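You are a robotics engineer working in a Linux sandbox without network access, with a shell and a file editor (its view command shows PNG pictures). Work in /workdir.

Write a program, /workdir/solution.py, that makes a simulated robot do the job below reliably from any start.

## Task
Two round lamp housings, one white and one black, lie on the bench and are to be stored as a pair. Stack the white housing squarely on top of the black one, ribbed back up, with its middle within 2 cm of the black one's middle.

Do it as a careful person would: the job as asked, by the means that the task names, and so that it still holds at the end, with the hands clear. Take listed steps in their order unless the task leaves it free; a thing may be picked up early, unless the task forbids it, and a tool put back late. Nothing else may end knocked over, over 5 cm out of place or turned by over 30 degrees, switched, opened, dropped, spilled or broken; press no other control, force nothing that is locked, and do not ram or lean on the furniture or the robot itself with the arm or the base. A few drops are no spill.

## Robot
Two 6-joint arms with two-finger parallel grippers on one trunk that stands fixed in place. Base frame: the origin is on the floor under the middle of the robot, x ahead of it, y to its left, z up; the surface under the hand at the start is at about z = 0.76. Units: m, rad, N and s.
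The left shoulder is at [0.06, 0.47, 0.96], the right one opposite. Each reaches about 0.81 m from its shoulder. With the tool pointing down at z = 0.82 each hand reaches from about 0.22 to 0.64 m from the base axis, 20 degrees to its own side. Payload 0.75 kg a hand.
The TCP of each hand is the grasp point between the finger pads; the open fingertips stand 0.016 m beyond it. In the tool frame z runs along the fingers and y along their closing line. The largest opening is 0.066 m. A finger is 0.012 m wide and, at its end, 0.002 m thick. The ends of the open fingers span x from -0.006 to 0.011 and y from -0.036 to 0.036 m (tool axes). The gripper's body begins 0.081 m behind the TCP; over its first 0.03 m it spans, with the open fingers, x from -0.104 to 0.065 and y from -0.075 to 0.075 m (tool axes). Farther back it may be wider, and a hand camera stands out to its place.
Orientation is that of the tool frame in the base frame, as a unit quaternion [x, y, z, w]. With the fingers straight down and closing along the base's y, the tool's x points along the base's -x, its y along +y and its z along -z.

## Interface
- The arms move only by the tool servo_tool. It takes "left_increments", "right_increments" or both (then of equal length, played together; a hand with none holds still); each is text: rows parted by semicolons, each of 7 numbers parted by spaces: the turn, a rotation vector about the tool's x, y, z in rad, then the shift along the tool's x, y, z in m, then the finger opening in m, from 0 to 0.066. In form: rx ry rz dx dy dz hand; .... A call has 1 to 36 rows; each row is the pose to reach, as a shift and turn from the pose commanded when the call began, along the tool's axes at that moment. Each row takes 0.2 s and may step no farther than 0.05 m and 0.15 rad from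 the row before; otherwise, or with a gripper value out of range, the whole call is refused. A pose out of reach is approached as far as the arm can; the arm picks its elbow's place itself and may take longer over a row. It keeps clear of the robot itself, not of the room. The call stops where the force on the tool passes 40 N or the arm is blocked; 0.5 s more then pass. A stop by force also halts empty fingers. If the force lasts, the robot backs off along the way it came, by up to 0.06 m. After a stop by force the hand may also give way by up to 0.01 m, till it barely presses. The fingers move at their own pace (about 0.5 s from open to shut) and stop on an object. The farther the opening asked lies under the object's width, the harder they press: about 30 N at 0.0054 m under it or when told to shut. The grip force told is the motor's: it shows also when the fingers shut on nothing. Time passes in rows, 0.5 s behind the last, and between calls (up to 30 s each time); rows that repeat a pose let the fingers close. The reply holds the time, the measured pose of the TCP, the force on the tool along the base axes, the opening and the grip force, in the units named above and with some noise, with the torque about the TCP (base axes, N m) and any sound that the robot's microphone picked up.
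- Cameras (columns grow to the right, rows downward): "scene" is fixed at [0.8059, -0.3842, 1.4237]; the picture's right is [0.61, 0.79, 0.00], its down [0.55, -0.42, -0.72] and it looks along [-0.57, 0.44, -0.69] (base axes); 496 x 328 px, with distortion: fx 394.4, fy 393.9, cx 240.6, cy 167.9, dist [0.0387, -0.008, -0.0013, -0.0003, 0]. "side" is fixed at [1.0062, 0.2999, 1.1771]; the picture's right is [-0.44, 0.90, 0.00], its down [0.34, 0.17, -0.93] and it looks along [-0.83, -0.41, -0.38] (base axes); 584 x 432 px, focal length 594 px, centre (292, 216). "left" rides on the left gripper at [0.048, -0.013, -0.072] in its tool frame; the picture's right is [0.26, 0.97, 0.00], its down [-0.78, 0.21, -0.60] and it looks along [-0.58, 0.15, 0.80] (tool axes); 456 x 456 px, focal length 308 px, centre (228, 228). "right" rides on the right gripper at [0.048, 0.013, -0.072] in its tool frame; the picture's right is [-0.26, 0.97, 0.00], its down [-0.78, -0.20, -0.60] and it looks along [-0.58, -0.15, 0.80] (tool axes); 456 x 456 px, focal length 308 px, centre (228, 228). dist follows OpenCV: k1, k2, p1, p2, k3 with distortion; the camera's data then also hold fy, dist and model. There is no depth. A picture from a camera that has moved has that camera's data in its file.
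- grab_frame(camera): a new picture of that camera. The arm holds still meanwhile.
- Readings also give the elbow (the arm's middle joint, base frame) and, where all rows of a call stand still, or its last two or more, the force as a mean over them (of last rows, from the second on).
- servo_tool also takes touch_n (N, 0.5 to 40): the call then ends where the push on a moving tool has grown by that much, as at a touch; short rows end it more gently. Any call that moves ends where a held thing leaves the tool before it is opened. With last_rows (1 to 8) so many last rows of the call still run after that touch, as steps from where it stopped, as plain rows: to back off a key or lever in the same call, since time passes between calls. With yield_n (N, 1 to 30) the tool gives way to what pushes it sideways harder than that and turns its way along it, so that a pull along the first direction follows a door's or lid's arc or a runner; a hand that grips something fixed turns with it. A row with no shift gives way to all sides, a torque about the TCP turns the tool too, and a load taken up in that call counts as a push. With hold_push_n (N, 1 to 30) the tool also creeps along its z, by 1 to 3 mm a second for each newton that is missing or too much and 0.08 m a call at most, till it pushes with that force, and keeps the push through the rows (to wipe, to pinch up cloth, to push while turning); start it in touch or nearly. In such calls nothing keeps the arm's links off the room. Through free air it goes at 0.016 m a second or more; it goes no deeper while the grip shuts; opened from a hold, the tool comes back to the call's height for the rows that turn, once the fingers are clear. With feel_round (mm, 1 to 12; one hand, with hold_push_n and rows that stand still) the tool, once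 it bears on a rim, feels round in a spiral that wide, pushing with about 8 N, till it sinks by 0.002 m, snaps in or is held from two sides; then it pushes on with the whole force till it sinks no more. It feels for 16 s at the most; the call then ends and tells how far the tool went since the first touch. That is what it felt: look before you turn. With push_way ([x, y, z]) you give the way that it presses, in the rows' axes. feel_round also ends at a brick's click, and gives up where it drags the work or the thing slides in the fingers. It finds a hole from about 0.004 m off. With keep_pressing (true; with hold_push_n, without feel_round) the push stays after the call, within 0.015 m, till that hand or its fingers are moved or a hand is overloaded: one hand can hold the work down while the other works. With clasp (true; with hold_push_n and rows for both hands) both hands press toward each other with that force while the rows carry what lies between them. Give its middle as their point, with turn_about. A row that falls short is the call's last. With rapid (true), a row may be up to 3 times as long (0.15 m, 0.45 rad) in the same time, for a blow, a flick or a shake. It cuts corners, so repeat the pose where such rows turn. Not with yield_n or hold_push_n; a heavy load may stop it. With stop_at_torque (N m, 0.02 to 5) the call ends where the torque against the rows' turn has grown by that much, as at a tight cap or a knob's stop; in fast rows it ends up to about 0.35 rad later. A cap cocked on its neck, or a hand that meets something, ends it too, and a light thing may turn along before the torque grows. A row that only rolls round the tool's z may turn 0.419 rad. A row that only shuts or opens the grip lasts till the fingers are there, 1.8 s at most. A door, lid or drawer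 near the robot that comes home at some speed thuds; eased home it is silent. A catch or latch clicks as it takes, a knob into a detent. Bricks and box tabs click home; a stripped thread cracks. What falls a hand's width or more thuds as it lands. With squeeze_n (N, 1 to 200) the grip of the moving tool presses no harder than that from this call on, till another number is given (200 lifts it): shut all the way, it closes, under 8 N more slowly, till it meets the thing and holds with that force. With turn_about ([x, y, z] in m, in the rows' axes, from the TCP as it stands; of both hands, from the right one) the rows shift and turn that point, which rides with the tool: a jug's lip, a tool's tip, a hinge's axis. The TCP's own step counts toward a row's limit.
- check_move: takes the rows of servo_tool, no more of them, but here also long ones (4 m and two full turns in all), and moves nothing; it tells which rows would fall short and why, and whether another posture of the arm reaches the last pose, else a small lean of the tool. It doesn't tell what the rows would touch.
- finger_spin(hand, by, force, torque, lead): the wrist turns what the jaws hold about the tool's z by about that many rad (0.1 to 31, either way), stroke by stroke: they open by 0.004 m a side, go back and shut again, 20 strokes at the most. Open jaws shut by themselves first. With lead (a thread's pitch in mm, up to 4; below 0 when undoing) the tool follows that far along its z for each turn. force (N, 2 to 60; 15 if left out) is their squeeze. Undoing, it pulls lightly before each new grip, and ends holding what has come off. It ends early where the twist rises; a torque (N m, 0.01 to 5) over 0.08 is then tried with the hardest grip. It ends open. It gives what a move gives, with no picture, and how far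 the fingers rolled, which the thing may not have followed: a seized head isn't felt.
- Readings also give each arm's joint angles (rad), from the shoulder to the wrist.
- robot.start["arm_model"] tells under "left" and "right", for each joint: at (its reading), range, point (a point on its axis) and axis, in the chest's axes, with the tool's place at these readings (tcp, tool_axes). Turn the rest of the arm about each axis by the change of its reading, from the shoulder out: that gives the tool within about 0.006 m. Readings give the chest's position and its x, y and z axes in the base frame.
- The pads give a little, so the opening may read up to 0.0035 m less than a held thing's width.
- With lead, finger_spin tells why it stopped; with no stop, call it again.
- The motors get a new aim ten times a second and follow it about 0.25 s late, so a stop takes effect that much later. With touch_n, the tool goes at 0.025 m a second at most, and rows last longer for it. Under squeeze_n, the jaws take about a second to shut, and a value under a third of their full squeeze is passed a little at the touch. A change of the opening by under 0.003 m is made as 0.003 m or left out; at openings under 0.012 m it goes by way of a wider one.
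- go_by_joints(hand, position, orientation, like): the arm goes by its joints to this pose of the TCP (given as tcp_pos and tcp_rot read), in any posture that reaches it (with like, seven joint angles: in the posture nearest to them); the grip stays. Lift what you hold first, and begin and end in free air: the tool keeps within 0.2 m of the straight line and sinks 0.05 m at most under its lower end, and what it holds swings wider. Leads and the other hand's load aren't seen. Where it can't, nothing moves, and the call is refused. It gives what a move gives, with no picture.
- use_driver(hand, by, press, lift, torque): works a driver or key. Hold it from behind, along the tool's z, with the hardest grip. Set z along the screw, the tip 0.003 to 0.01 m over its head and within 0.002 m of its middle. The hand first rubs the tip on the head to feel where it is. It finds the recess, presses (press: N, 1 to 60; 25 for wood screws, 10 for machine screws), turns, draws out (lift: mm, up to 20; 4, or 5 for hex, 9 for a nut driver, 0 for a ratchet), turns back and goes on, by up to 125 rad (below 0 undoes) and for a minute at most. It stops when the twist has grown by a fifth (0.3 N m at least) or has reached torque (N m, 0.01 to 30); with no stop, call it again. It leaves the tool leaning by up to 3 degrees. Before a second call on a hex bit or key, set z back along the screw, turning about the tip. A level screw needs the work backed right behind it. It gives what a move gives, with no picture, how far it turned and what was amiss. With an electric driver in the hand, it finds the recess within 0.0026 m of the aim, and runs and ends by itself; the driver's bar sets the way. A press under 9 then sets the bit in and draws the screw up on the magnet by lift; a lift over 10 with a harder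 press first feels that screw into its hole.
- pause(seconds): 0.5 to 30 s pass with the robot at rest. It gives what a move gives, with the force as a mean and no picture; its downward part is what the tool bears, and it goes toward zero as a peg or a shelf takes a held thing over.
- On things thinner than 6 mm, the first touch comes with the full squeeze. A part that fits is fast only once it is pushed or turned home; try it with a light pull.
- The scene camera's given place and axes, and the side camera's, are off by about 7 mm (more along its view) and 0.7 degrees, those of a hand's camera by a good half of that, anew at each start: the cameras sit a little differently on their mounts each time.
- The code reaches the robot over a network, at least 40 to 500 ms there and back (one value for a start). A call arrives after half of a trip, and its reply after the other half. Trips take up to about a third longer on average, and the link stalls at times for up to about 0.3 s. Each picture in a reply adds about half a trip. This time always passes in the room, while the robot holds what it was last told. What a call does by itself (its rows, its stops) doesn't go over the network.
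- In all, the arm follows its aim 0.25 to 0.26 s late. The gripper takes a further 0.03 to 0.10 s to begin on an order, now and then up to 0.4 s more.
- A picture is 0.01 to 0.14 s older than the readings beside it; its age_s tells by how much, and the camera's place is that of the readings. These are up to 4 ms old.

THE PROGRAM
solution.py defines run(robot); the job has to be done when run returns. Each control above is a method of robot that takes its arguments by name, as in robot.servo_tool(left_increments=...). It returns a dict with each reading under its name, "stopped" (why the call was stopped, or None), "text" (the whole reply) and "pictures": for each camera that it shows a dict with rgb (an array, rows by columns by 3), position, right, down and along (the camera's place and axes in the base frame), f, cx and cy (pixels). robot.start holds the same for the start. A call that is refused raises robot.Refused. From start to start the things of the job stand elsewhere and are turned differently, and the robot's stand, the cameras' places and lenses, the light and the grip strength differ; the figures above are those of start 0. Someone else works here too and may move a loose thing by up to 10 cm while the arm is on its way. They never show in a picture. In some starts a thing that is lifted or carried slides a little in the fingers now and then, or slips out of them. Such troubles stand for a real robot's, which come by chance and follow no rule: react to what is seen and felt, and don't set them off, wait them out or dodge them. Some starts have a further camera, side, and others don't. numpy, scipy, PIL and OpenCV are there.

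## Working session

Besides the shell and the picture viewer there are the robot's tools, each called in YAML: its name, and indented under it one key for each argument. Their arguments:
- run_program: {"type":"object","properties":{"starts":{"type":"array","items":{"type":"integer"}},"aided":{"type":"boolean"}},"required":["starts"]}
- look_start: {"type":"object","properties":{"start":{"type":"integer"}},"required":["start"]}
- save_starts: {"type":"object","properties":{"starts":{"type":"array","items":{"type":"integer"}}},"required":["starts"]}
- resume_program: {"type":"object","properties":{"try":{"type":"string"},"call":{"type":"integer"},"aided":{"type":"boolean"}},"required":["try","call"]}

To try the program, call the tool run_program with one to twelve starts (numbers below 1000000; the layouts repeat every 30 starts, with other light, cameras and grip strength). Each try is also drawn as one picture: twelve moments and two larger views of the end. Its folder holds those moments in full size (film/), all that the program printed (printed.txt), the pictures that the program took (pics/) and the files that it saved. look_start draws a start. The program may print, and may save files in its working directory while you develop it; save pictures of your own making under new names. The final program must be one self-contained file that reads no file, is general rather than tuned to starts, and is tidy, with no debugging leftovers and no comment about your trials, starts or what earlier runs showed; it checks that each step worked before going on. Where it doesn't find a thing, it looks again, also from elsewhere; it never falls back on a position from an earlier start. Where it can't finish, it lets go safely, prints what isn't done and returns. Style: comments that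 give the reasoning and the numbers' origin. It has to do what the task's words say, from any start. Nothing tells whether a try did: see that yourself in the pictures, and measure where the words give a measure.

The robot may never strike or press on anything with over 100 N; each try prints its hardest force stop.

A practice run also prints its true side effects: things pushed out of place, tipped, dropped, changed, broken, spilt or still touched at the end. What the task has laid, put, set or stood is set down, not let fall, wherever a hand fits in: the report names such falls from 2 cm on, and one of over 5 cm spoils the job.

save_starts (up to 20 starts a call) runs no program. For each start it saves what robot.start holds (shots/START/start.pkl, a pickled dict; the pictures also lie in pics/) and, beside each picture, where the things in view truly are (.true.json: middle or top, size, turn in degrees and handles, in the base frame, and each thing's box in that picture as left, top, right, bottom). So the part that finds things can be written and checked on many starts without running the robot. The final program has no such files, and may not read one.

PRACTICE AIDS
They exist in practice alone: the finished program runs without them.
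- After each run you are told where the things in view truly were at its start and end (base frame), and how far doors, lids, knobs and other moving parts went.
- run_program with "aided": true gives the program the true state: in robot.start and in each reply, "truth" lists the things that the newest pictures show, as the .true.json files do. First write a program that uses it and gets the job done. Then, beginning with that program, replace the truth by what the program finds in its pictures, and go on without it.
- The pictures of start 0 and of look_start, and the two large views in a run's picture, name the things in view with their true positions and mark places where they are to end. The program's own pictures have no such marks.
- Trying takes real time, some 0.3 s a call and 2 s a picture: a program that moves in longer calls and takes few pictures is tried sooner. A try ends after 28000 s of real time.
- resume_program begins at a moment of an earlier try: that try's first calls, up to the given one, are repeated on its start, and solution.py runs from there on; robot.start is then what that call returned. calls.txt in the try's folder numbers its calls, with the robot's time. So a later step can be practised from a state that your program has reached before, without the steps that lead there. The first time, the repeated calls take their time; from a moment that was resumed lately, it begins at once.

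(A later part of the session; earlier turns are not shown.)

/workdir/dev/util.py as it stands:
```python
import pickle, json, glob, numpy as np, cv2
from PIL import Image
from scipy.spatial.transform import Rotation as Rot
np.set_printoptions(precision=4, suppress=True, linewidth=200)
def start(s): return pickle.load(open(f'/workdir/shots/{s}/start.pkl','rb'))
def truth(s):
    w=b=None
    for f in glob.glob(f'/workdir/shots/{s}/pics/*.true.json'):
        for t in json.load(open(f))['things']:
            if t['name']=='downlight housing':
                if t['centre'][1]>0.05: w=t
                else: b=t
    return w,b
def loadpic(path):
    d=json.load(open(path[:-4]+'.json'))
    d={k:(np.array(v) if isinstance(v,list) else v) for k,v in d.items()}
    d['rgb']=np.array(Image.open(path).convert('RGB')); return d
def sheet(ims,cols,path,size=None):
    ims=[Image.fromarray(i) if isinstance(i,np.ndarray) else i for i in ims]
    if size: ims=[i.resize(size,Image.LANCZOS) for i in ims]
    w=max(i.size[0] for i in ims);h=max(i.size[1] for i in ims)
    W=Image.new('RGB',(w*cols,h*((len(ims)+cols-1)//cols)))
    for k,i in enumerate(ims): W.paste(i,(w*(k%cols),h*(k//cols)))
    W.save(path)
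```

run_program:
  starts: [0]
  aided: true

```text
start 0: the program ran to its end; ended at 57 s after 58 calls; force stops 0; side effects: none; picture: runs/006_start0/film.png
truly, at the start (base frame, m): downlight housing middle [0.468, 0.122, 0.781], turned 140.0 degrees; downlight housing middle [0.38, -0.169, 0.78], turned 100.0 degrees; spring clip middle [0.408, 0.173, 0.785], turned to -0.0 degrees (shut 0.0, open 145.0); spring clip middle [0.367, -0.091, 0.783], turned to -0.0 degrees (shut 0.0, open 145.0); spring clip middle [0.393, -0.247, 0.783], turned to -0.0 degrees (shut 0.0, open 145.0); spring clip middle [0.529, 0.071, 0.783], turned to -0.0 degrees (shut 0.0, open 145.0)
truly, at the end (base frame, m): downlight housing middle [0.378, -0.168, 0.819], turned 96.0 degrees; downlight housing middle [0.38, -0.169, 0.78], turned 100.0 degrees; spring clip middle [0.369, -0.089, 0.822], turned to -0.0 degrees (shut 0.0, open 145.0); spring clip middle [0.386, -0.247, 0.822], turned to -0.0 degrees (shut 0.0, open 145.0); spring clip middle [0.367, -0.091, 0.783], turned to -0.0 degrees (shut 0.0, open 145.0); spring clip middle [0.393, -0.247, 0.783], turned to -0.0 degrees (shut 0.0, open 145.0)
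truly, parts that move: spring clip turns from 0 (shut) to 145 (open) degrees: -0 at the start, -0 to -0 on the way, -0 at the end; spring clip turns from 0 (shut) to 145 (open) degrees: -0 at the start, -0 to -0 on the way, -0 at the end; spring clip turns from 0 (shut) to 145 (open) degrees: -0 at the start, -0 to -0 on the way, -0 at the end; spring clip turns from 0 (shut) to 145 (open) degrees: -0 at the start, -0 to -0 on the way, -0 at the end; spring clip turns from 0 (shut) to 145 (open) degrees: -0 at the start, -0 to -0 on the way, -0 at the end; spring clip turns from 0 (shut) to 145 (open) degrees: -0 at the start, -0 to -0 on the way, -0 at the end; spring clip turns from 0 (shut) to 145 (open) degrees: -0 at the start, -0 to -0 on the way, -0 at the end; spring clip turns from 0 (shut) to 145 (open) degrees: -0 at the start, -0 to -0 on the way, -0 at the end
16.0, 6.1, -9.5] [0.356, 0.298, 0.0, 2.033, 0.639, 0.826, -1.717]
over t 47.0 [([0.378, -0.171, 0.836], 95.0, 1, [0.815, 0.857]), ([0.38, -0.169, 0.78], 100.0, 0, [0.76, 0.8]), -0.0, 5.4, -0.0, -0.0]
      left [ 0.3696 -0.0857  0.8471] 0.0126 30.0 [-14.9, 21.2, 1.3] [0.995, 0.86, 0.0, 1.0, 0.283, 0.873, -0.555]
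      right [ 0.3847 -0.2555  0.8437] 0.0127 30.1 [16.0, 6.1, -9.5] [0.356, 0.298, 0.0, 2.033, 0.639, 0.826, -1.717]
   goto 1 {'left': array([-2.7, -1.1,  0.4]), 'right': array([ -4.8,   1.3, -11.6])}
down t 49.0 [([0.38, -0.171, 0.829], 97.0, 5, [0.8, 0.857]), ([0.38, -0.169, 0.78], 100.0, 0, [0.76, 0.8]), -0.0, 10.0, -0.0, -0.0]
      left [ 0.3704 -0.0848  0.8344] 0.0126 29.7 [-11.9, 17.5, 2.8] [0.993, 0.883, 0.0, 1.0, 0.288, 0.862, -0.546]
      right [ 0.3886 -0.2552  0.8433] 0.0127 30.1 [4.2, -1.3, 3.8] [0.356, 0.298, 0.0, 2.037, 0.651, 0.801, -1.733]
   goto 1 {'left': array([-2.4,  0.7, -1.8]), 'right': array([-3.2,  2.5, -2.4])}
down t 50.6 [([0.379, -0.171, 0.82], 96.0, 0, [0.799, 0.84]), ([0.38, -0.169, 0.78], 100.0, 0, [0.76, 0.8]), 4.7, 2.3, -0.0, -0.0]
      left [ 0.3701 -0.0866  0.8306] 0.0126 29.6 [3.5, -4.4, 6.1] [0.993, 0.887, 0.0, 1.011, 0.3, 0.838, -0.562]
      right [ 0.387  -0.2564  0.8281] 0.0126 30.3 [-1.8, -8.4, 6.2] [0.356, 0.333, 0.0, 2.044, 0.661, 0.775, -1.754]
   goto 1 {'left': array([-2.6,  1.5, -6.7]), 'right': array([-2.7,  1. , -6.4])}
down t 51.8 [([0.379, -0.171, 0.819], 96.0, 0, [0.799, 0.839]), ([0.38, -0.169, 0.78], 100.0, 0, [0.76, 0.8]), -0.0, -0.0, -0.0, -0.0]
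      left [ 0.3703 -0.0874  0.8295] 0.0126 30.0 [9.8, -11.1, 11.4] [0.993, 0.885, 0.0, 1.019, 0.304, 0.822, -0.567]
      right [ 0.3865 -0.2549  0.8261] 0.0126 29.6 [-1.1, -10.8, 18.5] [0.36, 0.339, 0.0, 2.044, 0.668, 0.771, -1.761]
open t 53.9 [([0.378, -0.169, 0.819], 96.0, 0, [0.799, 0.84]), ([0.38, -0.169, 0.78], 100.0, 0, [0.76, 0.8]), -0.0, -0.0, -0.0, -0.0]
      left [ 0.3664 -0.0872  0.8238] 0.0659 0.1 [2.2, -3.1, 4.5] [1.0, 0.888, 0.0, 1.03, 0.305, 0.815, -0.562]
      right [ 0.3812 -0.249   0.8217] 0.0657 0.7 [0.5, -1.2, 6.8] [0.377, 0.353, 0.0, 2.046, 0.682, 0.77, -1.772]
away t 56.2 [([0.378, -0.168, 0.819], 96.0, 0, [0.799, 0.839]), ([0.38, -0.169, 0.78], 100.0, 0, [0.76, 0.8]), -0.0, -0.0, -0.0, -0.0]
      left [ 0.3611 -0.0458  0.8803] 0.0659 0.0 [13.1, -19.4, -4.3] [0.965, 0.688, 0.0, 1.203, 0.307, 0.883, -0.581]
      right [ 0.3821 -0.289   0.8865] 0.0657 0.0 [0.3, 1.4, -9.6] [0.269, 0.195, 0.0, 2.009, 0.552, 1.011, -1.684]
```

```bash
cd /workdir; R=$(ls -d runs/* | tail -1); cat $R/printed.txt | cut -c1-200 | head -85; cd dev; python3 -c "
from util import *
f=sorted(glob.glob('../$R/pics/*.png'))[4:]
print([x.split('/')[-1] for x in f])
sheet([loadpic(n)['rgb'] for n in f[3:]],5,'tmp.png',(400,340))"
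```

```text
left [-0.0005 -0.001  -0.0041] 0.9487179487179487
right [-0.0023 -0.0031 -0.0018] 0.8589743589743589
plan 1.4 [0.457  0.0424 0.76  ] 100.0 {'left': np.float64(0.4363323129985824), 'right': np.float64(0.4363323129985824)}
14.999999999999998
 see right [ 0.377  -0.1702  0.7587] [-0.6  2.2] sc 0.79 seen 0.72 True yaw -74.0 0.18
 see left [0.4712 0.1243 0.763 ] [-1.6  0.4] sc 0.78 seen 0.69 True yaw 144.0 0.38
   goto 1 [0.3 0.  0.8]
 see left [0.4715 0.1251 0.7629] [-1.4 -0.3] sc 0.72 seen 0.51 True yaw 143.0 0.43
   goto 3 [0.2 0.1 1. ]
shut t 11.6 [([0.469, 0.122, 0.781], 140.0, 0, [0.76, 0.802]), ([0.38, -0.169, 0.78], 100.0, 0, [0.76, 0.8]), -0.0, -0.0, -0.0, -0.0]
      left [0.4076 0.1734 0.7913] 0.0126 29.5 [-4.0, 4.3, 2.4] [0.705, 0.483, 0.0, 1.887, 0.003, 0.489, 0.059]
      right [ 0.3973 -0.269   0.9093] 0.0659 0.0 [-7.6, -1.6, 1.3] [0.319, 0.18, 0.0, 1.932, 0.522, 1.016, -1.705]
   goto 2 [-0.6  0.8 -0.6]
lift t 14.6 [([0.468, 0.122, 0.801], 140.0, 3, [0.777, 0.826]), ([0.38, -0.169, 0.78], 100.0, 0, [0.76, 0.8]), -0.0, -0.0, -0.0, -0.0]
      left [0.407  0.1742 0.8074] 0.0126 29.8 [11.4, -9.6, -10.3] [0.709, 0.428, 0.0, 1.93, -0.017, 0.449, 0.075]
      right [ 0.3975 -0.2691  0.9092] 0.0659 0.1 [-5.4, -0.9, 1.1] [0.319, 0.182, 0.0, 1.932, 0.522, 1.016, -1.705]
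   goto 2 [ 0.   0.  -0.5]
moved t 19.1 [([0.452, 0.043, 0.801], 97.0, 3, [0.776, 0.826]), ([0.38, -0.169, 0.78], 100.0, 0, [0.76, 0.8]), -0.0, -0.0, -0.0, -0.0]
      left [0.4426 0.1234 0.8069] 0.0126 29.9 [-13.2, 9.2, 1.6] [0.648, 0.614, 0.0, 1.58, 0.349, 0.723, -0.986]
      right [ 0.3977 -0.2691  0.9091] 0.0659 0.0 [-5.4, -0.7, 1.8] [0.319, 0.182, 0.0, 1.932, 0.522, 1.018, -1.705]
   goto 1 [-3.4 -1.  -1.6]
down t 20.7 [([0.455, 0.044, 0.781], 96.0, 0, [0.761, 0.802]), ([0.38, -0.169, 0.78], 100.0, 0, [0.76, 0.8]), 0.1, -0.0, -0.0, -0.0]
      left [0.4463 0.1232 0.791 ] 0.0126 29.3 [-12.4, 11.0, 2.2] [0.66, 0.668, 0.0, 1.529, 0.281, 0.749, -0.92]
      right [ 0.3977 -0.2691  0.909 ] 0.0659 0.1 [-6.0, -1.7, 1.8] [0.319, 0.182, 0.0, 1.932, 0.522, 1.018, -1.705]
open t 22.5 [([0.456, 0.044, 0.781], 96.0, 1, [0.76, 0.802]), ([0.38, -0.169, 0.78], 100.0, 0, [0.76, 0.8]), -0.0, -0.0, -0.0, -0.0]
      left [0.4459 0.1223 0.791 ] 0.0657 0.0 [-9.2, 6.9, 2.3] [0.66, 0.668, 0.0, 1.527, 0.281, 0.749, -0.923]
      right [ 0.3978 -0.2691  0.9089] 0.0659 0.1 [-3.3, -0.4, 0.7] [0.319, 0.183, 0.0, 1.93, 0.522, 1.018, -1.705]
away t 24.1 [([0.456, 0.044, 0.781], 96.0, 1, [0.76, 0.802]), ([0.38, -0.169, 0.78], 100.0, 0, [0.76, 0.8]), -0.0, -0.0, -0.0, -0.0]
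      left [0.4373 0.1417 0.8412] 0.0657 0.1 [14.0, -11.0, -5.7] [0.639, 0.536, 0.0, 1.573, 0.26, 0.86, -0.918]
      right [ 0.3978 -0.2691  0.9088] 0.0659 0.1 [-4.3, -0.8, 2.9] [0.319, 0.183, 0.0, 1.93, 0.522, 1.018, -1.705]
 see left [0.4594 0.0433 0.7646] [-2.2  1.7] sc 0.79 seen 0.79 True yaw 99.0 0.45
 see right [0.456  0.0427 0.7596] [0.5 2.5] sc 0.79 seen 0.66 True yaw 273.0 0.51
   goto 2 {'left': array([-0.4,  1.2, -0.2]), 'right': array([-0.6, -1.1,  0.2])}
 see left [0.4595 0.0435 0.7652] [-2.6  1.8] sc 0.65 seen 0.50 False yaw 99.0 0.50
 see right [0.4562 0.0426 0.7596] [0.8 2.5] sc 0.75 seen 0.58 True yaw 274.0 0.49
   goto 4 {'left': array([-0.1,  0.2,  0.6]), 'right': array([ 0.3, -0.5,  1.8])}
in t 34.7 [([0.456, 0.044, 0.781], 96.0, 1, [0.76, 0.802]), ([0.38, -0.169, 0.78], 100.0, 0, [0.76, 0.8]), -0.0, -0.0, -0.0, -0.0]
      left [0.4475 0.1267 0.7913] 0.0657 0.1 [1.8, -1.2, 2.1] [0.586, 0.644, 0.0, 1.635, 0.634, 0.651, -1.288]
      right [ 0.463  -0.0403  0.7865] 0.0659 0.1 [-3.1, -1.5, 1.3] [0.688, 0.897, 0.0, 1.138, 0.497, 0.929, -1.21]
shut t 36.5 [([0.454, 0.043, 0.781], 96.0, 1, [0.76, 0.803]), ([0.38, -0.169, 0.78], 100.0, 0, [0.76, 0.8]), -0.0, 0.3, -0.0, -0.0]
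      left [0.4469 0.1269 0.7908] 0.0126 30.2 [5.6, -2.0, 4.4] [0.586, 0.644, 0.0, 1.637, 0.635, 0.651, -1.288]
      right [ 0.463  -0.0411  0.7877] 0.0127 29.3 [-13.8, -11.2, 0.2] [0.686, 0.897, 0.0, 1.134, 0.497, 0.937, -1.21]
   goto 2 {'left': array([ 0.2,  0.1, -0.9]), 'right': array([ 0.3, -0.4, -0.8])}
lift t 40.9 [([0.454, 0.043, 0.837], 96.0, 0, [0.816, 0.858]), ([0.38, -0.169, 0.78], 100.0, 0, [0.76, 0.8]), 0.1, 0.1, -0.0, -0.0]
      left [0.4467 0.1268 0.8467] 0.0126 30.3 [-1.1, -2.4, -8.9] [0.585, 0.536, 0.0, 1.611, 0.553, 0.77, -1.183]
      right [ 0.4627 -0.0407  0.8435] 0.0127 30.1 [8.9, 10.5, -8.2] [0.686, 0.806, 0.0, 1.114, 0.464, 1.033, -1.143]
   goto 1 {'left': array([ -4.5,  -1. , -17.4]), 'right': array([-5.5, -0.1, -6.5])}
half t 43.8 [([0.421, -0.062, 0.847], 96.0, 4, [0.82, 0.874]), ([0.38, -0.169, 0.78], 100.0, 0, [0.76, 0.8]), 3.6, 0.0, -0.0, -0.0]
      left [0.4118 0.0215 0.8632] 0.0126 30.5 [-13.1, 13.2, 0.7] [0.808, 0.614, 0.0, 1.41, 0.419, 0.754, -0.857]
      right [ 0.4289 -0.1474  0.8492] 0.0126 30.1 [15.6, 12.6, -6.1] [0.55, 0.504, 0.0, 1.655, 0.569, 0.867, -1.44]
   goto 1 {'left': array([-1.9, -0.2, -1.3]), 'right': array([-0.9,  1.6, -1. ])}
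over t 47.0 [([0.378, -0.171, 0.836], 95.0, 1, [0.815, 0.857]), ([0.38, -0.169, 0.78], 100.0, 0, [0.76, 0.8]), -0.0, 5.4, -0.0, -0.0]
      left [ 0.3696 -0.0857  0.8471] 0.0126 30.0 [-14.9, 21.2, 1.3] [0.995, 0.86, 0.0, 1.0, 0.283, 0.873, -0.555]
      right [ 0.3847 -0.2555  0.8437] 0.0127 30.1 [16.0, 6.1, -9.5] [0.356, 0.298, 0.0, 2.033, 0.639, 0.826, -1.717]
over t 47.0 [([0.378, -0.171, 0.836], 95.0, 1, [0.815, 0.857]), ([0.38, -0.169, 0.78], 100.0, 0, [0.76, 0.8]), -0.0, 5.4, -0.0, -0.0]
      left [ 0.3696 -0.0857  0.8471] 0.0126 30.0 [-14.9, 21.2, 1.3] [0.995, 0.86, 0.0, 1.0, 0.283, 0.873, -0.555]
      right [ 0.3847 -0.2555  0.8437] 0.0127 30.1 [16.0, 6.1, -9.5] [0.356, 0.298, 0.0, 2.033, 0.639, 0.826, -1.717]
   goto 1 {'left': array([-2.7, -1.1,  0.4]), 'right': array([ -4.8,   1.3, -11.6])}
down t 49.0 [([0.38, -0.171, 0.829], 97.0, 5, [0.8, 0.857]), ([0.38, -0.169, 0.78], 100.0, 0, [0.76, 0.8]), -0.0, 10.0, -0.0, -0.0]
      left [ 0.3704 -0.0848  0.8344] 0.0126 29.7 [-11.9, 17.5, 2.8] [0.993, 0.883, 0.0, 1.0, 0.288, 0.862, -0.546]
      right [ 0.3886 -0.2552  0.8433] 0.0127 30.1 [4.2, -1.3, 3.8] [0.356, 0.298, 0.0, 2.037, 0.651, 0.801, -1.733]
   goto 1 {'left': array([-2.4,  0.7, -1.8]), 'right': array([-3.2,  2.5, -2.4])}
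down t 50.6 [([0.379, -0.171, 0.82], 96.0, 0, [0.799, 0.84]), ([0.38, -0.169, 0.78], 100.0, 0, [0.76, 0.8]), 4.7, 2.3, -0.0, -0.0]
      left [ 0.3701 -0.0866  0.8306] 0.0126 29.6 [3.5, -4.4, 6.1] [0.993, 0.887, 0.0, 1.011, 0.3, 0.838, -0.562]
      right [ 0.387  -0.2564  0.8281] 0.0126 30.3 [-1.8, -8.4, 6.2] [0.356, 0.333, 0.0, 2.044, 0.661, 0.775, -1.754]
   goto 1 {'left': array([-2.6,  1.5, -6.7]), 'right': array([-2.7,  1. , -6.4])}
down t 51.8 [([0.379, -0.171, 0.819], 96.0, 0, [0.799, 0.839]), ([0.38, -0.169, 0.78], 100.0, 0, [0.76, 0.8]), -0.0, -0.0, -0.0, -0.0]
      left [ 0.3703 -0.0874  0.8295] 0.0126 30.0 [9.8, -11.1, 11.4] [0.993, 0.885, 0.0, 1.019, 0.304, 0.822, -0.567]
      right [ 0.3865 -0.2549  0.8261] 0.0126 29.6 [-1.1, -10.8, 18.5] [0.36, 0.339, 0.0, 2.044, 0.668, 0.771, -1.761]
open t 53.9 [([0.378, -0.169, 0.819], 96.0, 0, [0.799, 0.84]), ([0.38, -0.169, 0.78], 100.0, 0, [0.76, 0.8]), -0.0, -0.0, -0.0, -0.0]
      left [ 0.3664 -0.0872  0.8238] 0.0659 0.1 [2.2, -3.1, 4.5] [1.0, 0.888, 0.0, 1.03, 0.305, 0.815, -0.562]
      right [ 0.3812 -0.249   0.8217] 0.0657 0.7 [0.5, -1.2, 6.8] [0.377, 0.353, 0.0, 2.046, 0.682, 0.77, -1.772]
away t 56.2 [([0.378, -0.168, 0.819], 96.0, 0, [0.799, 0.839]), ([0.38, -0.169, 0.78], 100.0, 0, [0.76, 0.8]), -0.0, -0.0, -0.0, -0.0]
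      left [ 0.3611 -0.0458  0.8803] 0.0659 0.0 [13.1, -19.4, -4.3] [0.965, 0.688, 0.0, 1.203, 0.307, 0.883, -0.581]
      right [ 0.3821 -0.289   0.8865] 0.0657 0.0 [0.3, 1.4, -9.6] [0.269, 0.195, 0.0, 2.009, 0.552, 1.011, -1.684]
['002_right.png', '003_left.png', '006_left.png', '022_left.png', '023_right.png', '027_left.png', '028_right.png', '029_scene.png', '030_side.png', '037_left.png', '038_right.png', '039_scene.png', '040_side.png', '045_left.png', '046_right.png', '047_scene.png', '049_left.png', '050_right.png', '051_scene.png', '052_side.png', '056_left.png', '057_right.png', '060_left.png', '061_right.png', '063_left.png', '064_right.png', '065_scene.png', '066_side.png']
```

View /workdir/dev/tmp.png

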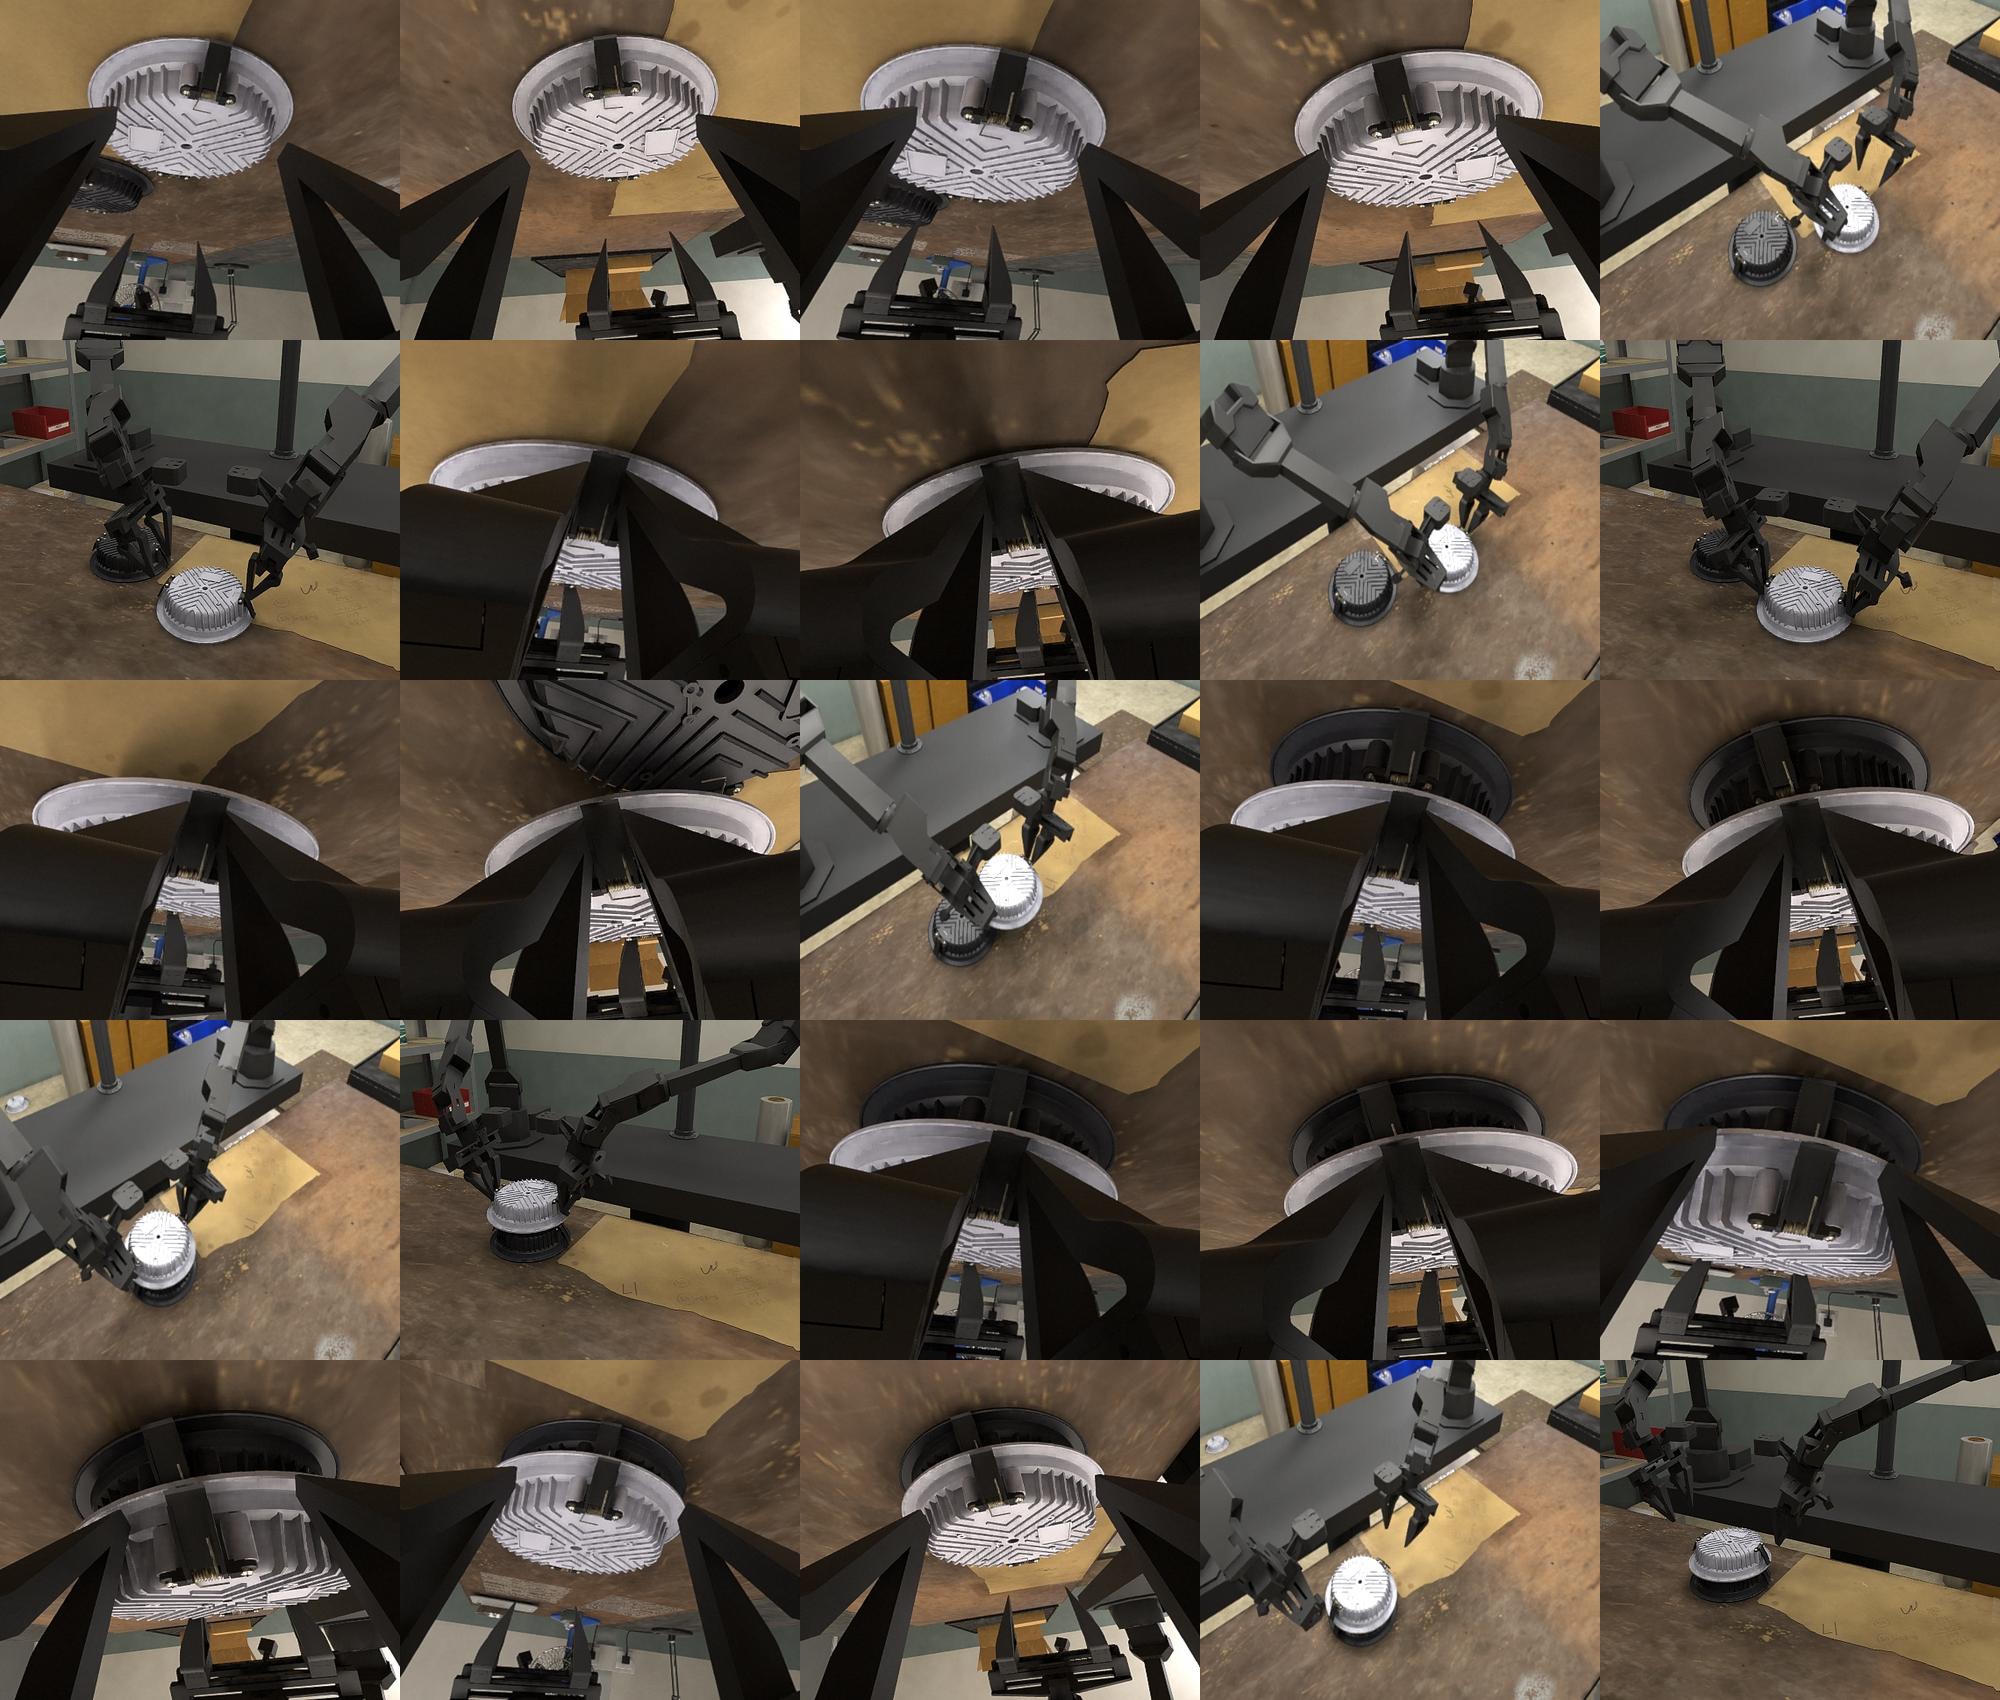

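```bash
cd /workdir; ls; ls dev runs; cat dev/base.py dev/vis.py
```

```text
dev
pics
runs
shots
solution.py
start0
dev:
base.py
e1.py
e2.py
e3.py
e4.py
fits.pkl
hands.png
lay.py
lib2.py
scenes.png
sides.png
t1.py
t2.py
t3.py
t4.py
t5.py
t6.py
t7.py
t8.py
t9.py
tmp.png
util.py
vis.py
zoom.png
zoom.py

runs:
003_start0
004_start0
005_start0
006_start0
import numpy as np, time, pickle
from scipy.spatial.transform import Rotation as Rot
np.set_printoptions(precision=4, suppress=True, linewidth=200)
UP=np.array([0,0,1.])
def unit(v): v=np.asarray(v,float); return v/np.linalg.norm(v)
def tool_axes(heading, tilt):
    """fingers point down, leaning by tilt toward heading"""
    h=np.array([np.cos(heading),np.sin(heading),0])
    z=np.sin(tilt)*h-np.cos(tilt)*UP
    y=np.cross(UP,h)
    return np.column_stack([np.cross(y,z),y,z])
class Bot:
    def __init__(s,robot):
        s.r=robot; s.st=robot.start; s.grip={'left':0.066,'right':0.066}
    def pose(s,h): return np.array(s.st[h+'_tcp_pos']), Rot.from_quat(s.st[h+'_tcp_rot']).as_matrix()
    def show(s,tag=''):
        st=s.st
        for h in ('left','right'):
            p,R=s.pose(h)
            print(f"{tag} t={st['time']:.1f} {h} p={p} z={R[:,2].round(3)} y={R[:,1].round(3)} F={np.array(st[h+'_ft_force'])} T={np.array(st[h+'_ft_torque'])} w={st[h+'_width']} g={st[h+'_grasp_force']} stop={st['stopped']}")
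    def move(s,goals,step=0.03,turn=0.12,n=None,hold=0,grip=None,**kw):
        """goals: hand -> (p,R) as it should read"""
        rel={}
        for h,(p,R) in goals.items():
            p0,R0=s.pose(h)
            rel[h]=(R0.T@(np.asarray(p)-p0), Rot.from_matrix(R0.T@R).as_rotvec())
        if grip: s.grip.update(grip)
        if n is None:
            n=max(1,int(np.ceil(max(max(np.linalg.norm(d)/step,np.linalg.norm(w)/turn) for d,w in rel.values()))))
        args={}
        for h,(d,w) in rel.items():
            rows=[np.r_[w*min(k/n,1),d*min(k/n,1),s.grip[h]] for k in range(1,n+hold+1)]
            args[h+'_increments']='; '.join(' '.join(f'{v:.5f}' for v in r) for r in rows)
        s.st=s.r.servo_tool(**args,**kw)
        return s.st
    def shift(s,ds,**kw):
        return s.move({h:(s.pose(h)[0]+np.asarray(d,float),s.pose(h)[1]) for h,d in ds.items()},**kw)
    def look(s,cam):
        r=s.r.grab_frame(camera=cam)
        return r
    def truth(s,r=None,clips=False):
        r=r or s.st
        for t in r.get('truth',[]):
            if t['name']!='spring clip': print('   truth',t['centre'],'yaw',t['yaw'],'tilt',t['tilt'],t['foot_top_z'])
            elif clips: print('   clip',t['centre'],t['now'])
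import numpy as np, cv2
from scipy.spatial.transform import Rotation as Rot
from scipy.optimize import least_squares
UP=np.array([0,0,1.])
BENCH=0.76
DIM=dict(RF=0.086,HF=0.0027,RT=0.0669,HT=0.035,HH=0.0367)
class View:
    def __init__(s,pic):
        s.pos=np.array(pic['position'],float)
        s.R=Rot.from_matrix(np.array([pic['right'],pic['down'],pic['along']],float)).as_matrix()
        s.f=np.array([pic['f'],pic.get('fy',pic['f'])],float); s.c=np.array([pic['cx'],pic['cy']],float)-0.5
        s.dist=np.array(pic['dist'],float) if pic.get('dist') is not None else np.zeros(5)
        s.rgb=pic['rgb']
        s.im=cv2.GaussianBlur(pic['rgb'].astype(np.float32),(0,0),0.7)+4
        soft=cv2.GaussianBlur(s.im,(0,0),1.0)
        s.tint=np.log(soft[...,0]/soft[...,2]); s.light=soft[...,1]
        s.clear=np.ones(s.light.shape,np.float32)
    def project(s,X):
        c=(np.asarray(X)-s.pos)@s.R.T
        z=np.maximum(c[...,2],1e-3)
        x,y=np.clip(c[...,0]/z,-2,2),np.clip(c[...,1]/z,-2,2)
        k1,k2,p1,p2,k3=s.dist; r2=np.minimum(x*x+y*y,1.5)
        g=1+r2*(k1+r2*(k2+r2*k3))
        return np.stack([x*g+2*p1*x*y+p2*(r2+2*x*x),y*g+p1*(r2+2*y*y)+2*p2*x*y],-1)*s.f+s.c
    def ray(s,uv):
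        K=np.array([[s.f[0],0,s.c[0]],[0,s.f[1],s.c[1]],[0,0,1]])
        xy=cv2.undistortPoints(np.array(uv,float).reshape(1,1,2),K,s.dist)[0,0]
        return s.R.T@np.r_[xy,1]
    def at(s,img,uv):
        uv=np.asarray(uv,np.float32); sh=uv.shape[:-1]
        m=uv.reshape(-1,sh[-1],2)
        return cv2.remap(img,m,None,cv2.INTER_LINEAR,borderMode=cv2.BORDER_CONSTANT,borderValue=0).reshape(sh+img.shape[2:])
def ring(r,z,n):
    a=np.arange(n)*2*np.pi/n
    return np.c_[r*np.cos(a),r*np.sin(a),np.full(n,z)]
def lean(t): return Rot.from_rotvec([t[0],t[1],0]).as_matrix()
def place(pose,X): return X@lean(pose[3:5]).T+pose[:3]
def outline(v,pose,n=90):
    """model points on the silhouette, with the picture's outward normals"""
    D=DIM
    rings=[ring(D['RF'],0.002,n),ring(D['RF'],D['HF'],n),ring(D['RT'],D['HT'],n)]
    uv=[v.project(place(pose,r)) for r in rings]
    flange=cv2.convexHull(np.vstack(uv[:2]).astype(np.float32))
    drum=cv2.convexHull(np.vstack([uv[2],v.project(place(pose,ring(0.073,0.012,n)))]).astype(np.float32))
    P,N,K=[],[],[]
    for k,(r,p) in enumerate(zip(rings,uv)):
        t=np.roll(p,-1,0)-np.roll(p,1,0); nn=np.c_[t[:,1],-t[:,0]]; nn/=np.linalg.norm(nn,axis=1)[:,None]+1e-9
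        if np.sum(nn*(p-p.mean(0)))<0: nn=-nn
        for i in range(n):
            q=p[i]+0.2*nn[i]; q=(float(q[0]),float(q[1]))
            if cv2.pointPolygonTest(flange,q,False)<0 and cv2.pointPolygonTest(drum,q,False)<0:
                P.append(r[i]);N.append(nn[i]);K.append(k)
    return np.array(P),np.array(N),np.array(K)
def search(v,kind,xs,ys,z=BENCH):
    G=np.stack(np.meshgrid(xs,ys,[z],indexing='ij'),-1).reshape(-1,1,3)
    inner=np.vstack([ring(0.058,0.037,16),ring(0.03,0.037,8),ring(0.078,0.003,16)])
    outer=ring(0.1,0,24)
    mid=G[:,0].mean(0)
    out=[]
    ui=v.project(G+inner)
    # the band around: lifted on the far side, where the drum hides the bench
    away=G[:,0,:2]-v.pos[:2]; away/=np.linalg.norm(away,axis=1)[:,None]+1e-9
    u1=v.project(G+outer); u2=v.project(G+ring(0.08,0.037,24)); uc=v.project(G+[0,0,0.015])
    far=np.linalg.norm(u2-uc,axis=-1)>np.linalg.norm(u1-uc,axis=-1)
    uo=np.where(far[...,None],u2,u1)
    ci,co=v.at(v.clear,ui)>0.99,v.at(v.clear,uo)>0.99
    ti,to=v.at(v.tint,ui),v.at(v.tint,uo); li,lo=v.at(v.light,ui),v.at(v.light,uo)
    bench=np.median(v.light[v.tint>0.28]) if (v.tint>0.28).any() else 90
    grey=np.clip((0.24-ti)/0.1,0,1)
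    shade=np.clip((li/bench-1.15)/0.25,0,1)
    good=grey*(shade if kind=='white' else 1-shade)
    warm=np.clip((to-0.16)/0.1,0,1)
    sc=(good*ci).sum(1)/(ci.sum(1)+4)*(warm*co).sum(1)/(co.sum(1)+3)
    k=np.argmax(sc)
    return G[k,0],sc[k]
def edges(v,pose,reach):
    P,N,K=outline(v,pose)
    if len(P)==0: return P,N,K,P,0
    uv=v.project(place(pose,P))
    ui=v.project(place(pose,np.vstack([ring(0.05,0.037,24),ring(0.025,0.037,12)])))
    ok=v.at(v.clear,ui)>0.99
    if ok.sum()<3: return P[:0],N[:0],K[:0],uv[:0],len(P)
    own=np.median(v.at(v.tint,ui)[ok]); own=np.clip(own,-0.2,0.16)
    warm=v.im[...,0]-np.exp(own)*v.im[...,2]
    st=np.arange(-reach-3,reach+3.01,0.5)
    line=uv[:,None]+st[None,:,None]*N[:,None]
    w=v.at(warm,line); t=v.at(v.tint,line)-own; c=v.at(v.clear,line)>0.99
    m=6
    g=w[:,m+2:len(st)-m+2]-w[:,m-2:len(st)-m-2]
    fit=(t[:,:-2*m]<0.15)&(t[:,2*m:]>0.17)&c[:,:-2*m]&c[:,2*m:]
    g2=np.where(fit,g*(1-0.3*(st[m:-m]/reach)**2),-1)
    k=np.argmax(g2,1); i=np.arange(len(k))
    ok=(g2[i,k]>4)&(k>0)&(k<g.shape[1]-1)
    k=np.clip(k,1,g.shape[1]-2)
    a,b,cc=g[i,k-1],g[i,k],g[i,k+1]
    ok&=(b>=a-1e-3)&(b>=cc-1e-3)|(reach>5)
    d=st[m:-m][k]+0.5*np.clip((a-cc)/np.minimum(2*(a-2*b+cc),-1e-3),-1,1)
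    return P[ok],N[ok],K[ok],(uv+d[:,None]*N)[ok],len(P)
def hole(v,pose):
    top=place(pose,np.array([[0,0,DIM['HH']]]))[0]
    u=v.project(top); px=v.f[0]/np.linalg.norm(top-v.pos)
    r=int(max(3,0.012*px)); x,y=int(round(u[0])),int(round(u[1]))
    H,W=v.light.shape
    if x-r<0 or y-r<0 or x+r>=W or y+r>=H: return None
    s=max(0.7,0.0022*px)
    a=cv2.GaussianBlur(v.im[...,1],(0,0),s)[y-r:y+r+1,x-r:x+r+1]
    if v.clear[y-r//2:y+r//2+1,x-r//2:x+r//2+1].min()<1: return None
    med=np.median(a); a=np.where(v.clear[y-r:y+r+1,x-r:x+r+1]>0,a,med)
    j,i=np.unravel_index(np.argmin(a),a.shape)
    if a[j,i]>0.72*med or min(i,j)==0 or max(i,j)==2*r: return None
    w=np.maximum((med+a[j,i])/2-a,0); yy,xx=np.mgrid[:2*r+1,:2*r+1]
    w*=(xx-i)**2+(yy-j)**2<=(0.006*px+1)**2
    return np.array([x-r+(w*xx).sum()/w.sum(),y-r+(w*yy).sum()/w.sum()])
def fit(v,pose,sig=(1,1,0.03,0.1,0.1),full=False):
    pose=np.r_[pose,0,0][:5].astype(float); prior=pose.copy(); sig=np.array(sig)
    px=v.f[0]/np.linalg.norm(pose[:3]-v.pos)
    for it,mm in enumerate((0.02,0.012,0.006,0.004,0.003)):
        P,N,K,Q,n=edges(v,pose,max(3,round(mm*px)))
        if len(P)<12: return None
        h=hole(v,pose) if it>1 else None
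        wt=np.where(K==2,0.4,1.0)
        def res(p):
            r=np.sum((v.project(place(p,P))-Q)*N,1)*wt
            parts=[r,0.7*(p-prior)/sig]
            if h is not None: parts+= [np.tile(v.project(place(p,np.array([[0,0,DIM['HH']]])))[0]-h,6)]
            return np.concatenate(parts)
        pose=least_squares(res,pose,loss='cauchy',f_scale=max(0.6,mm*px/8),x_scale=[.01,.01,.01,.1,.1]).x
    r=np.sum((v.project(place(pose,P))-Q)*N,1)
    good=np.abs(r)<np.where(K==2,2,1)*max(1,0.0006*px)
    out=dict(pose=pose,seen=good.sum()/n,rms=np.sqrt(np.mean(r[good]**2)),hole=h,P=P,N=N,K=K,Q=Q,good=good)
    return out
def draw(v,o,scale=2):
    im=cv2.resize(v.rgb,None,fx=scale,fy=scale,interpolation=cv2.INTER_CUBIC).copy()
    if o is None: return im
    S=lambda p:tuple(int(round(((x+0.5)*scale-0.5)*16)) for x in p)
    for p in v.project(place(o['pose'],outline(v,o['pose'],200)[0])): cv2.circle(im,S(p),8,(0,255,255),-1,cv2.LINE_AA,4)
    for q,g in zip(o['Q'],o['good']): cv2.circle(im,S(q),20,(0,255,0) if g else (255,0,0),-1,cv2.LINE_AA,4)
    cv2.circle(im,S(v.project(place(o['pose'],np.array([[0,0,DIM['HH']]])))[0]),80,(0,255,255),1,cv2.LINE_AA,4)
    if o['hole'] is not None: cv2.circle(im,S(o['hole']),20,(255,0,255),-1,cv2.LINE_AA,4)
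    return im

def mask_dark(v):
    dark=(v.light<48)&(v.tint>0.03)
    v.clear=1-cv2.dilate(cv2.morphologyEx(dark.astype(np.uint8),cv2.MORPH_OPEN,np.ones((31,31))),np.ones((7,7))).astype(np.float32)
def clip_yaw(v,pose):
    pts=[(0.067,t,0.036) for t in (-0.014,-0.008,0.008,0.014)]+[(0.069+0.016*k,t,0.036-0.021*k) for k in (0.2,0.5,0.8) for t in (-0.005,0,0.005)]
    pts=np.array(pts); pts=np.vstack([pts,pts*[-1,-1,1]])
    a=np.radians(np.arange(0,180,1.0))
    X=np.einsum('aij,pj->api',Rot.from_rotvec(a[:,None]*UP).as_matrix(),pts)
    uv=v.project(place(pose,X))
    top=v.project(place(pose,ring(0.04,0.037,24))); white=np.median(v.at(v.light,top)[v.at(v.clear,top)>0.99])
    dark=np.clip((0.45-v.at(v.light,uv)/white)/0.2,0,1)*(v.at(v.clear,uv)>0.99)
    sc=dark.mean(1); sc=np.convolve(np.r_[sc[-3:],sc,sc[:3]],np.ones(7)/7,'valid')
    return a[np.argmax(sc)],sc.max()
FINGER=np.array([[0.0169,0.0205,-0.025],[0.0087,0.0022,0.016],[0.0087,-0.0002,0.016],[-0.001,-0.0002,0.016],[-0.0208,0.0052,-0.04]])
def finger_pts(w):
    A=[];B=[];side=[]
    for s in (-1,1):
        m=(FINGER+[0,w/2,0])*[1,s,1]
        for a,b,n in [(0,1,14),(2,3,5),(3,4,20)]:
            for t in np.linspace(0.12,0.88,n) if n<10 else np.linspace(0.03,0.97,n):
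                A.append(m[a]+(m[b]-m[a])*t);B.append(m[b]-m[a]);side.append(s)
    return np.array(A),np.array(B),np.array(side)
def calibrate(pic,p0,R0,w):
    v=View(pic); v.pos=R0.T@(v.pos-p0); v.R=v.R@R0
    A,B,side=finger_pts(w); red=v.im[...,0]
    u=v.project(A); d=v.project(A+B*0.01)-u; n=np.c_[d[:,1],-d[:,0]]*-side[:,None]; n/=np.linalg.norm(n,axis=1)[:,None]
    G=np.stack(np.meshgrid(np.arange(-13,13.1,1),np.arange(-13,13.1,1),np.arange(-15,15.1,3)),-1).reshape(-1,3)*1e-3@v.R
    U=v.project(A[None]-G[:,None]); a,b=v.at(red,U-4*n),v.at(red,U+4*n)
    t=G[np.argmax((np.clip((b-a-15)/30,0,1)*(a>0)*(a<85)).mean(1))]
    for reach in (8,4):
        u=v.project(A-t); st=np.arange(-reach-1,reach+1.01,0.5)
        ww=v.at(red,u[:,None]+st[None,:,None]*n[:,None]); g=ww[:,4:]-ww[:,:-4]
        k=np.argmax(g,1); i=np.arange(len(k)); ok=(g[i,k]>15)&(ww.min(1)>0)&(ww[i,k]<90)
        q=u+st[2:-2][k][:,None]*n
        r=least_squares(lambda t:np.sum((v.project(A-t)-q)*n,1)[ok],t,loss='cauchy',x_scale=1e-3); t=r.x
    good=(np.abs(r.fun)<1.5).sum()/len(A)
    v.pos=v.pos+t
    m=np.zeros(red.shape,np.uint8)
    for s in (-1,1):
        f=(FINGER+[0,w/2,0])*[1,s,1]; u=v.project(f)
        a=u[1]+(u[0]-u[1])*5; b=u[3]+(u[4]-u[3])*5
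        cv2.fillPoly(m,[np.round([a,u[1],u[2],u[3],b]).astype(np.int32)],1)
    return v.R@t,1-cv2.dilate(m,np.ones((7,7))).astype(np.float32),good
```

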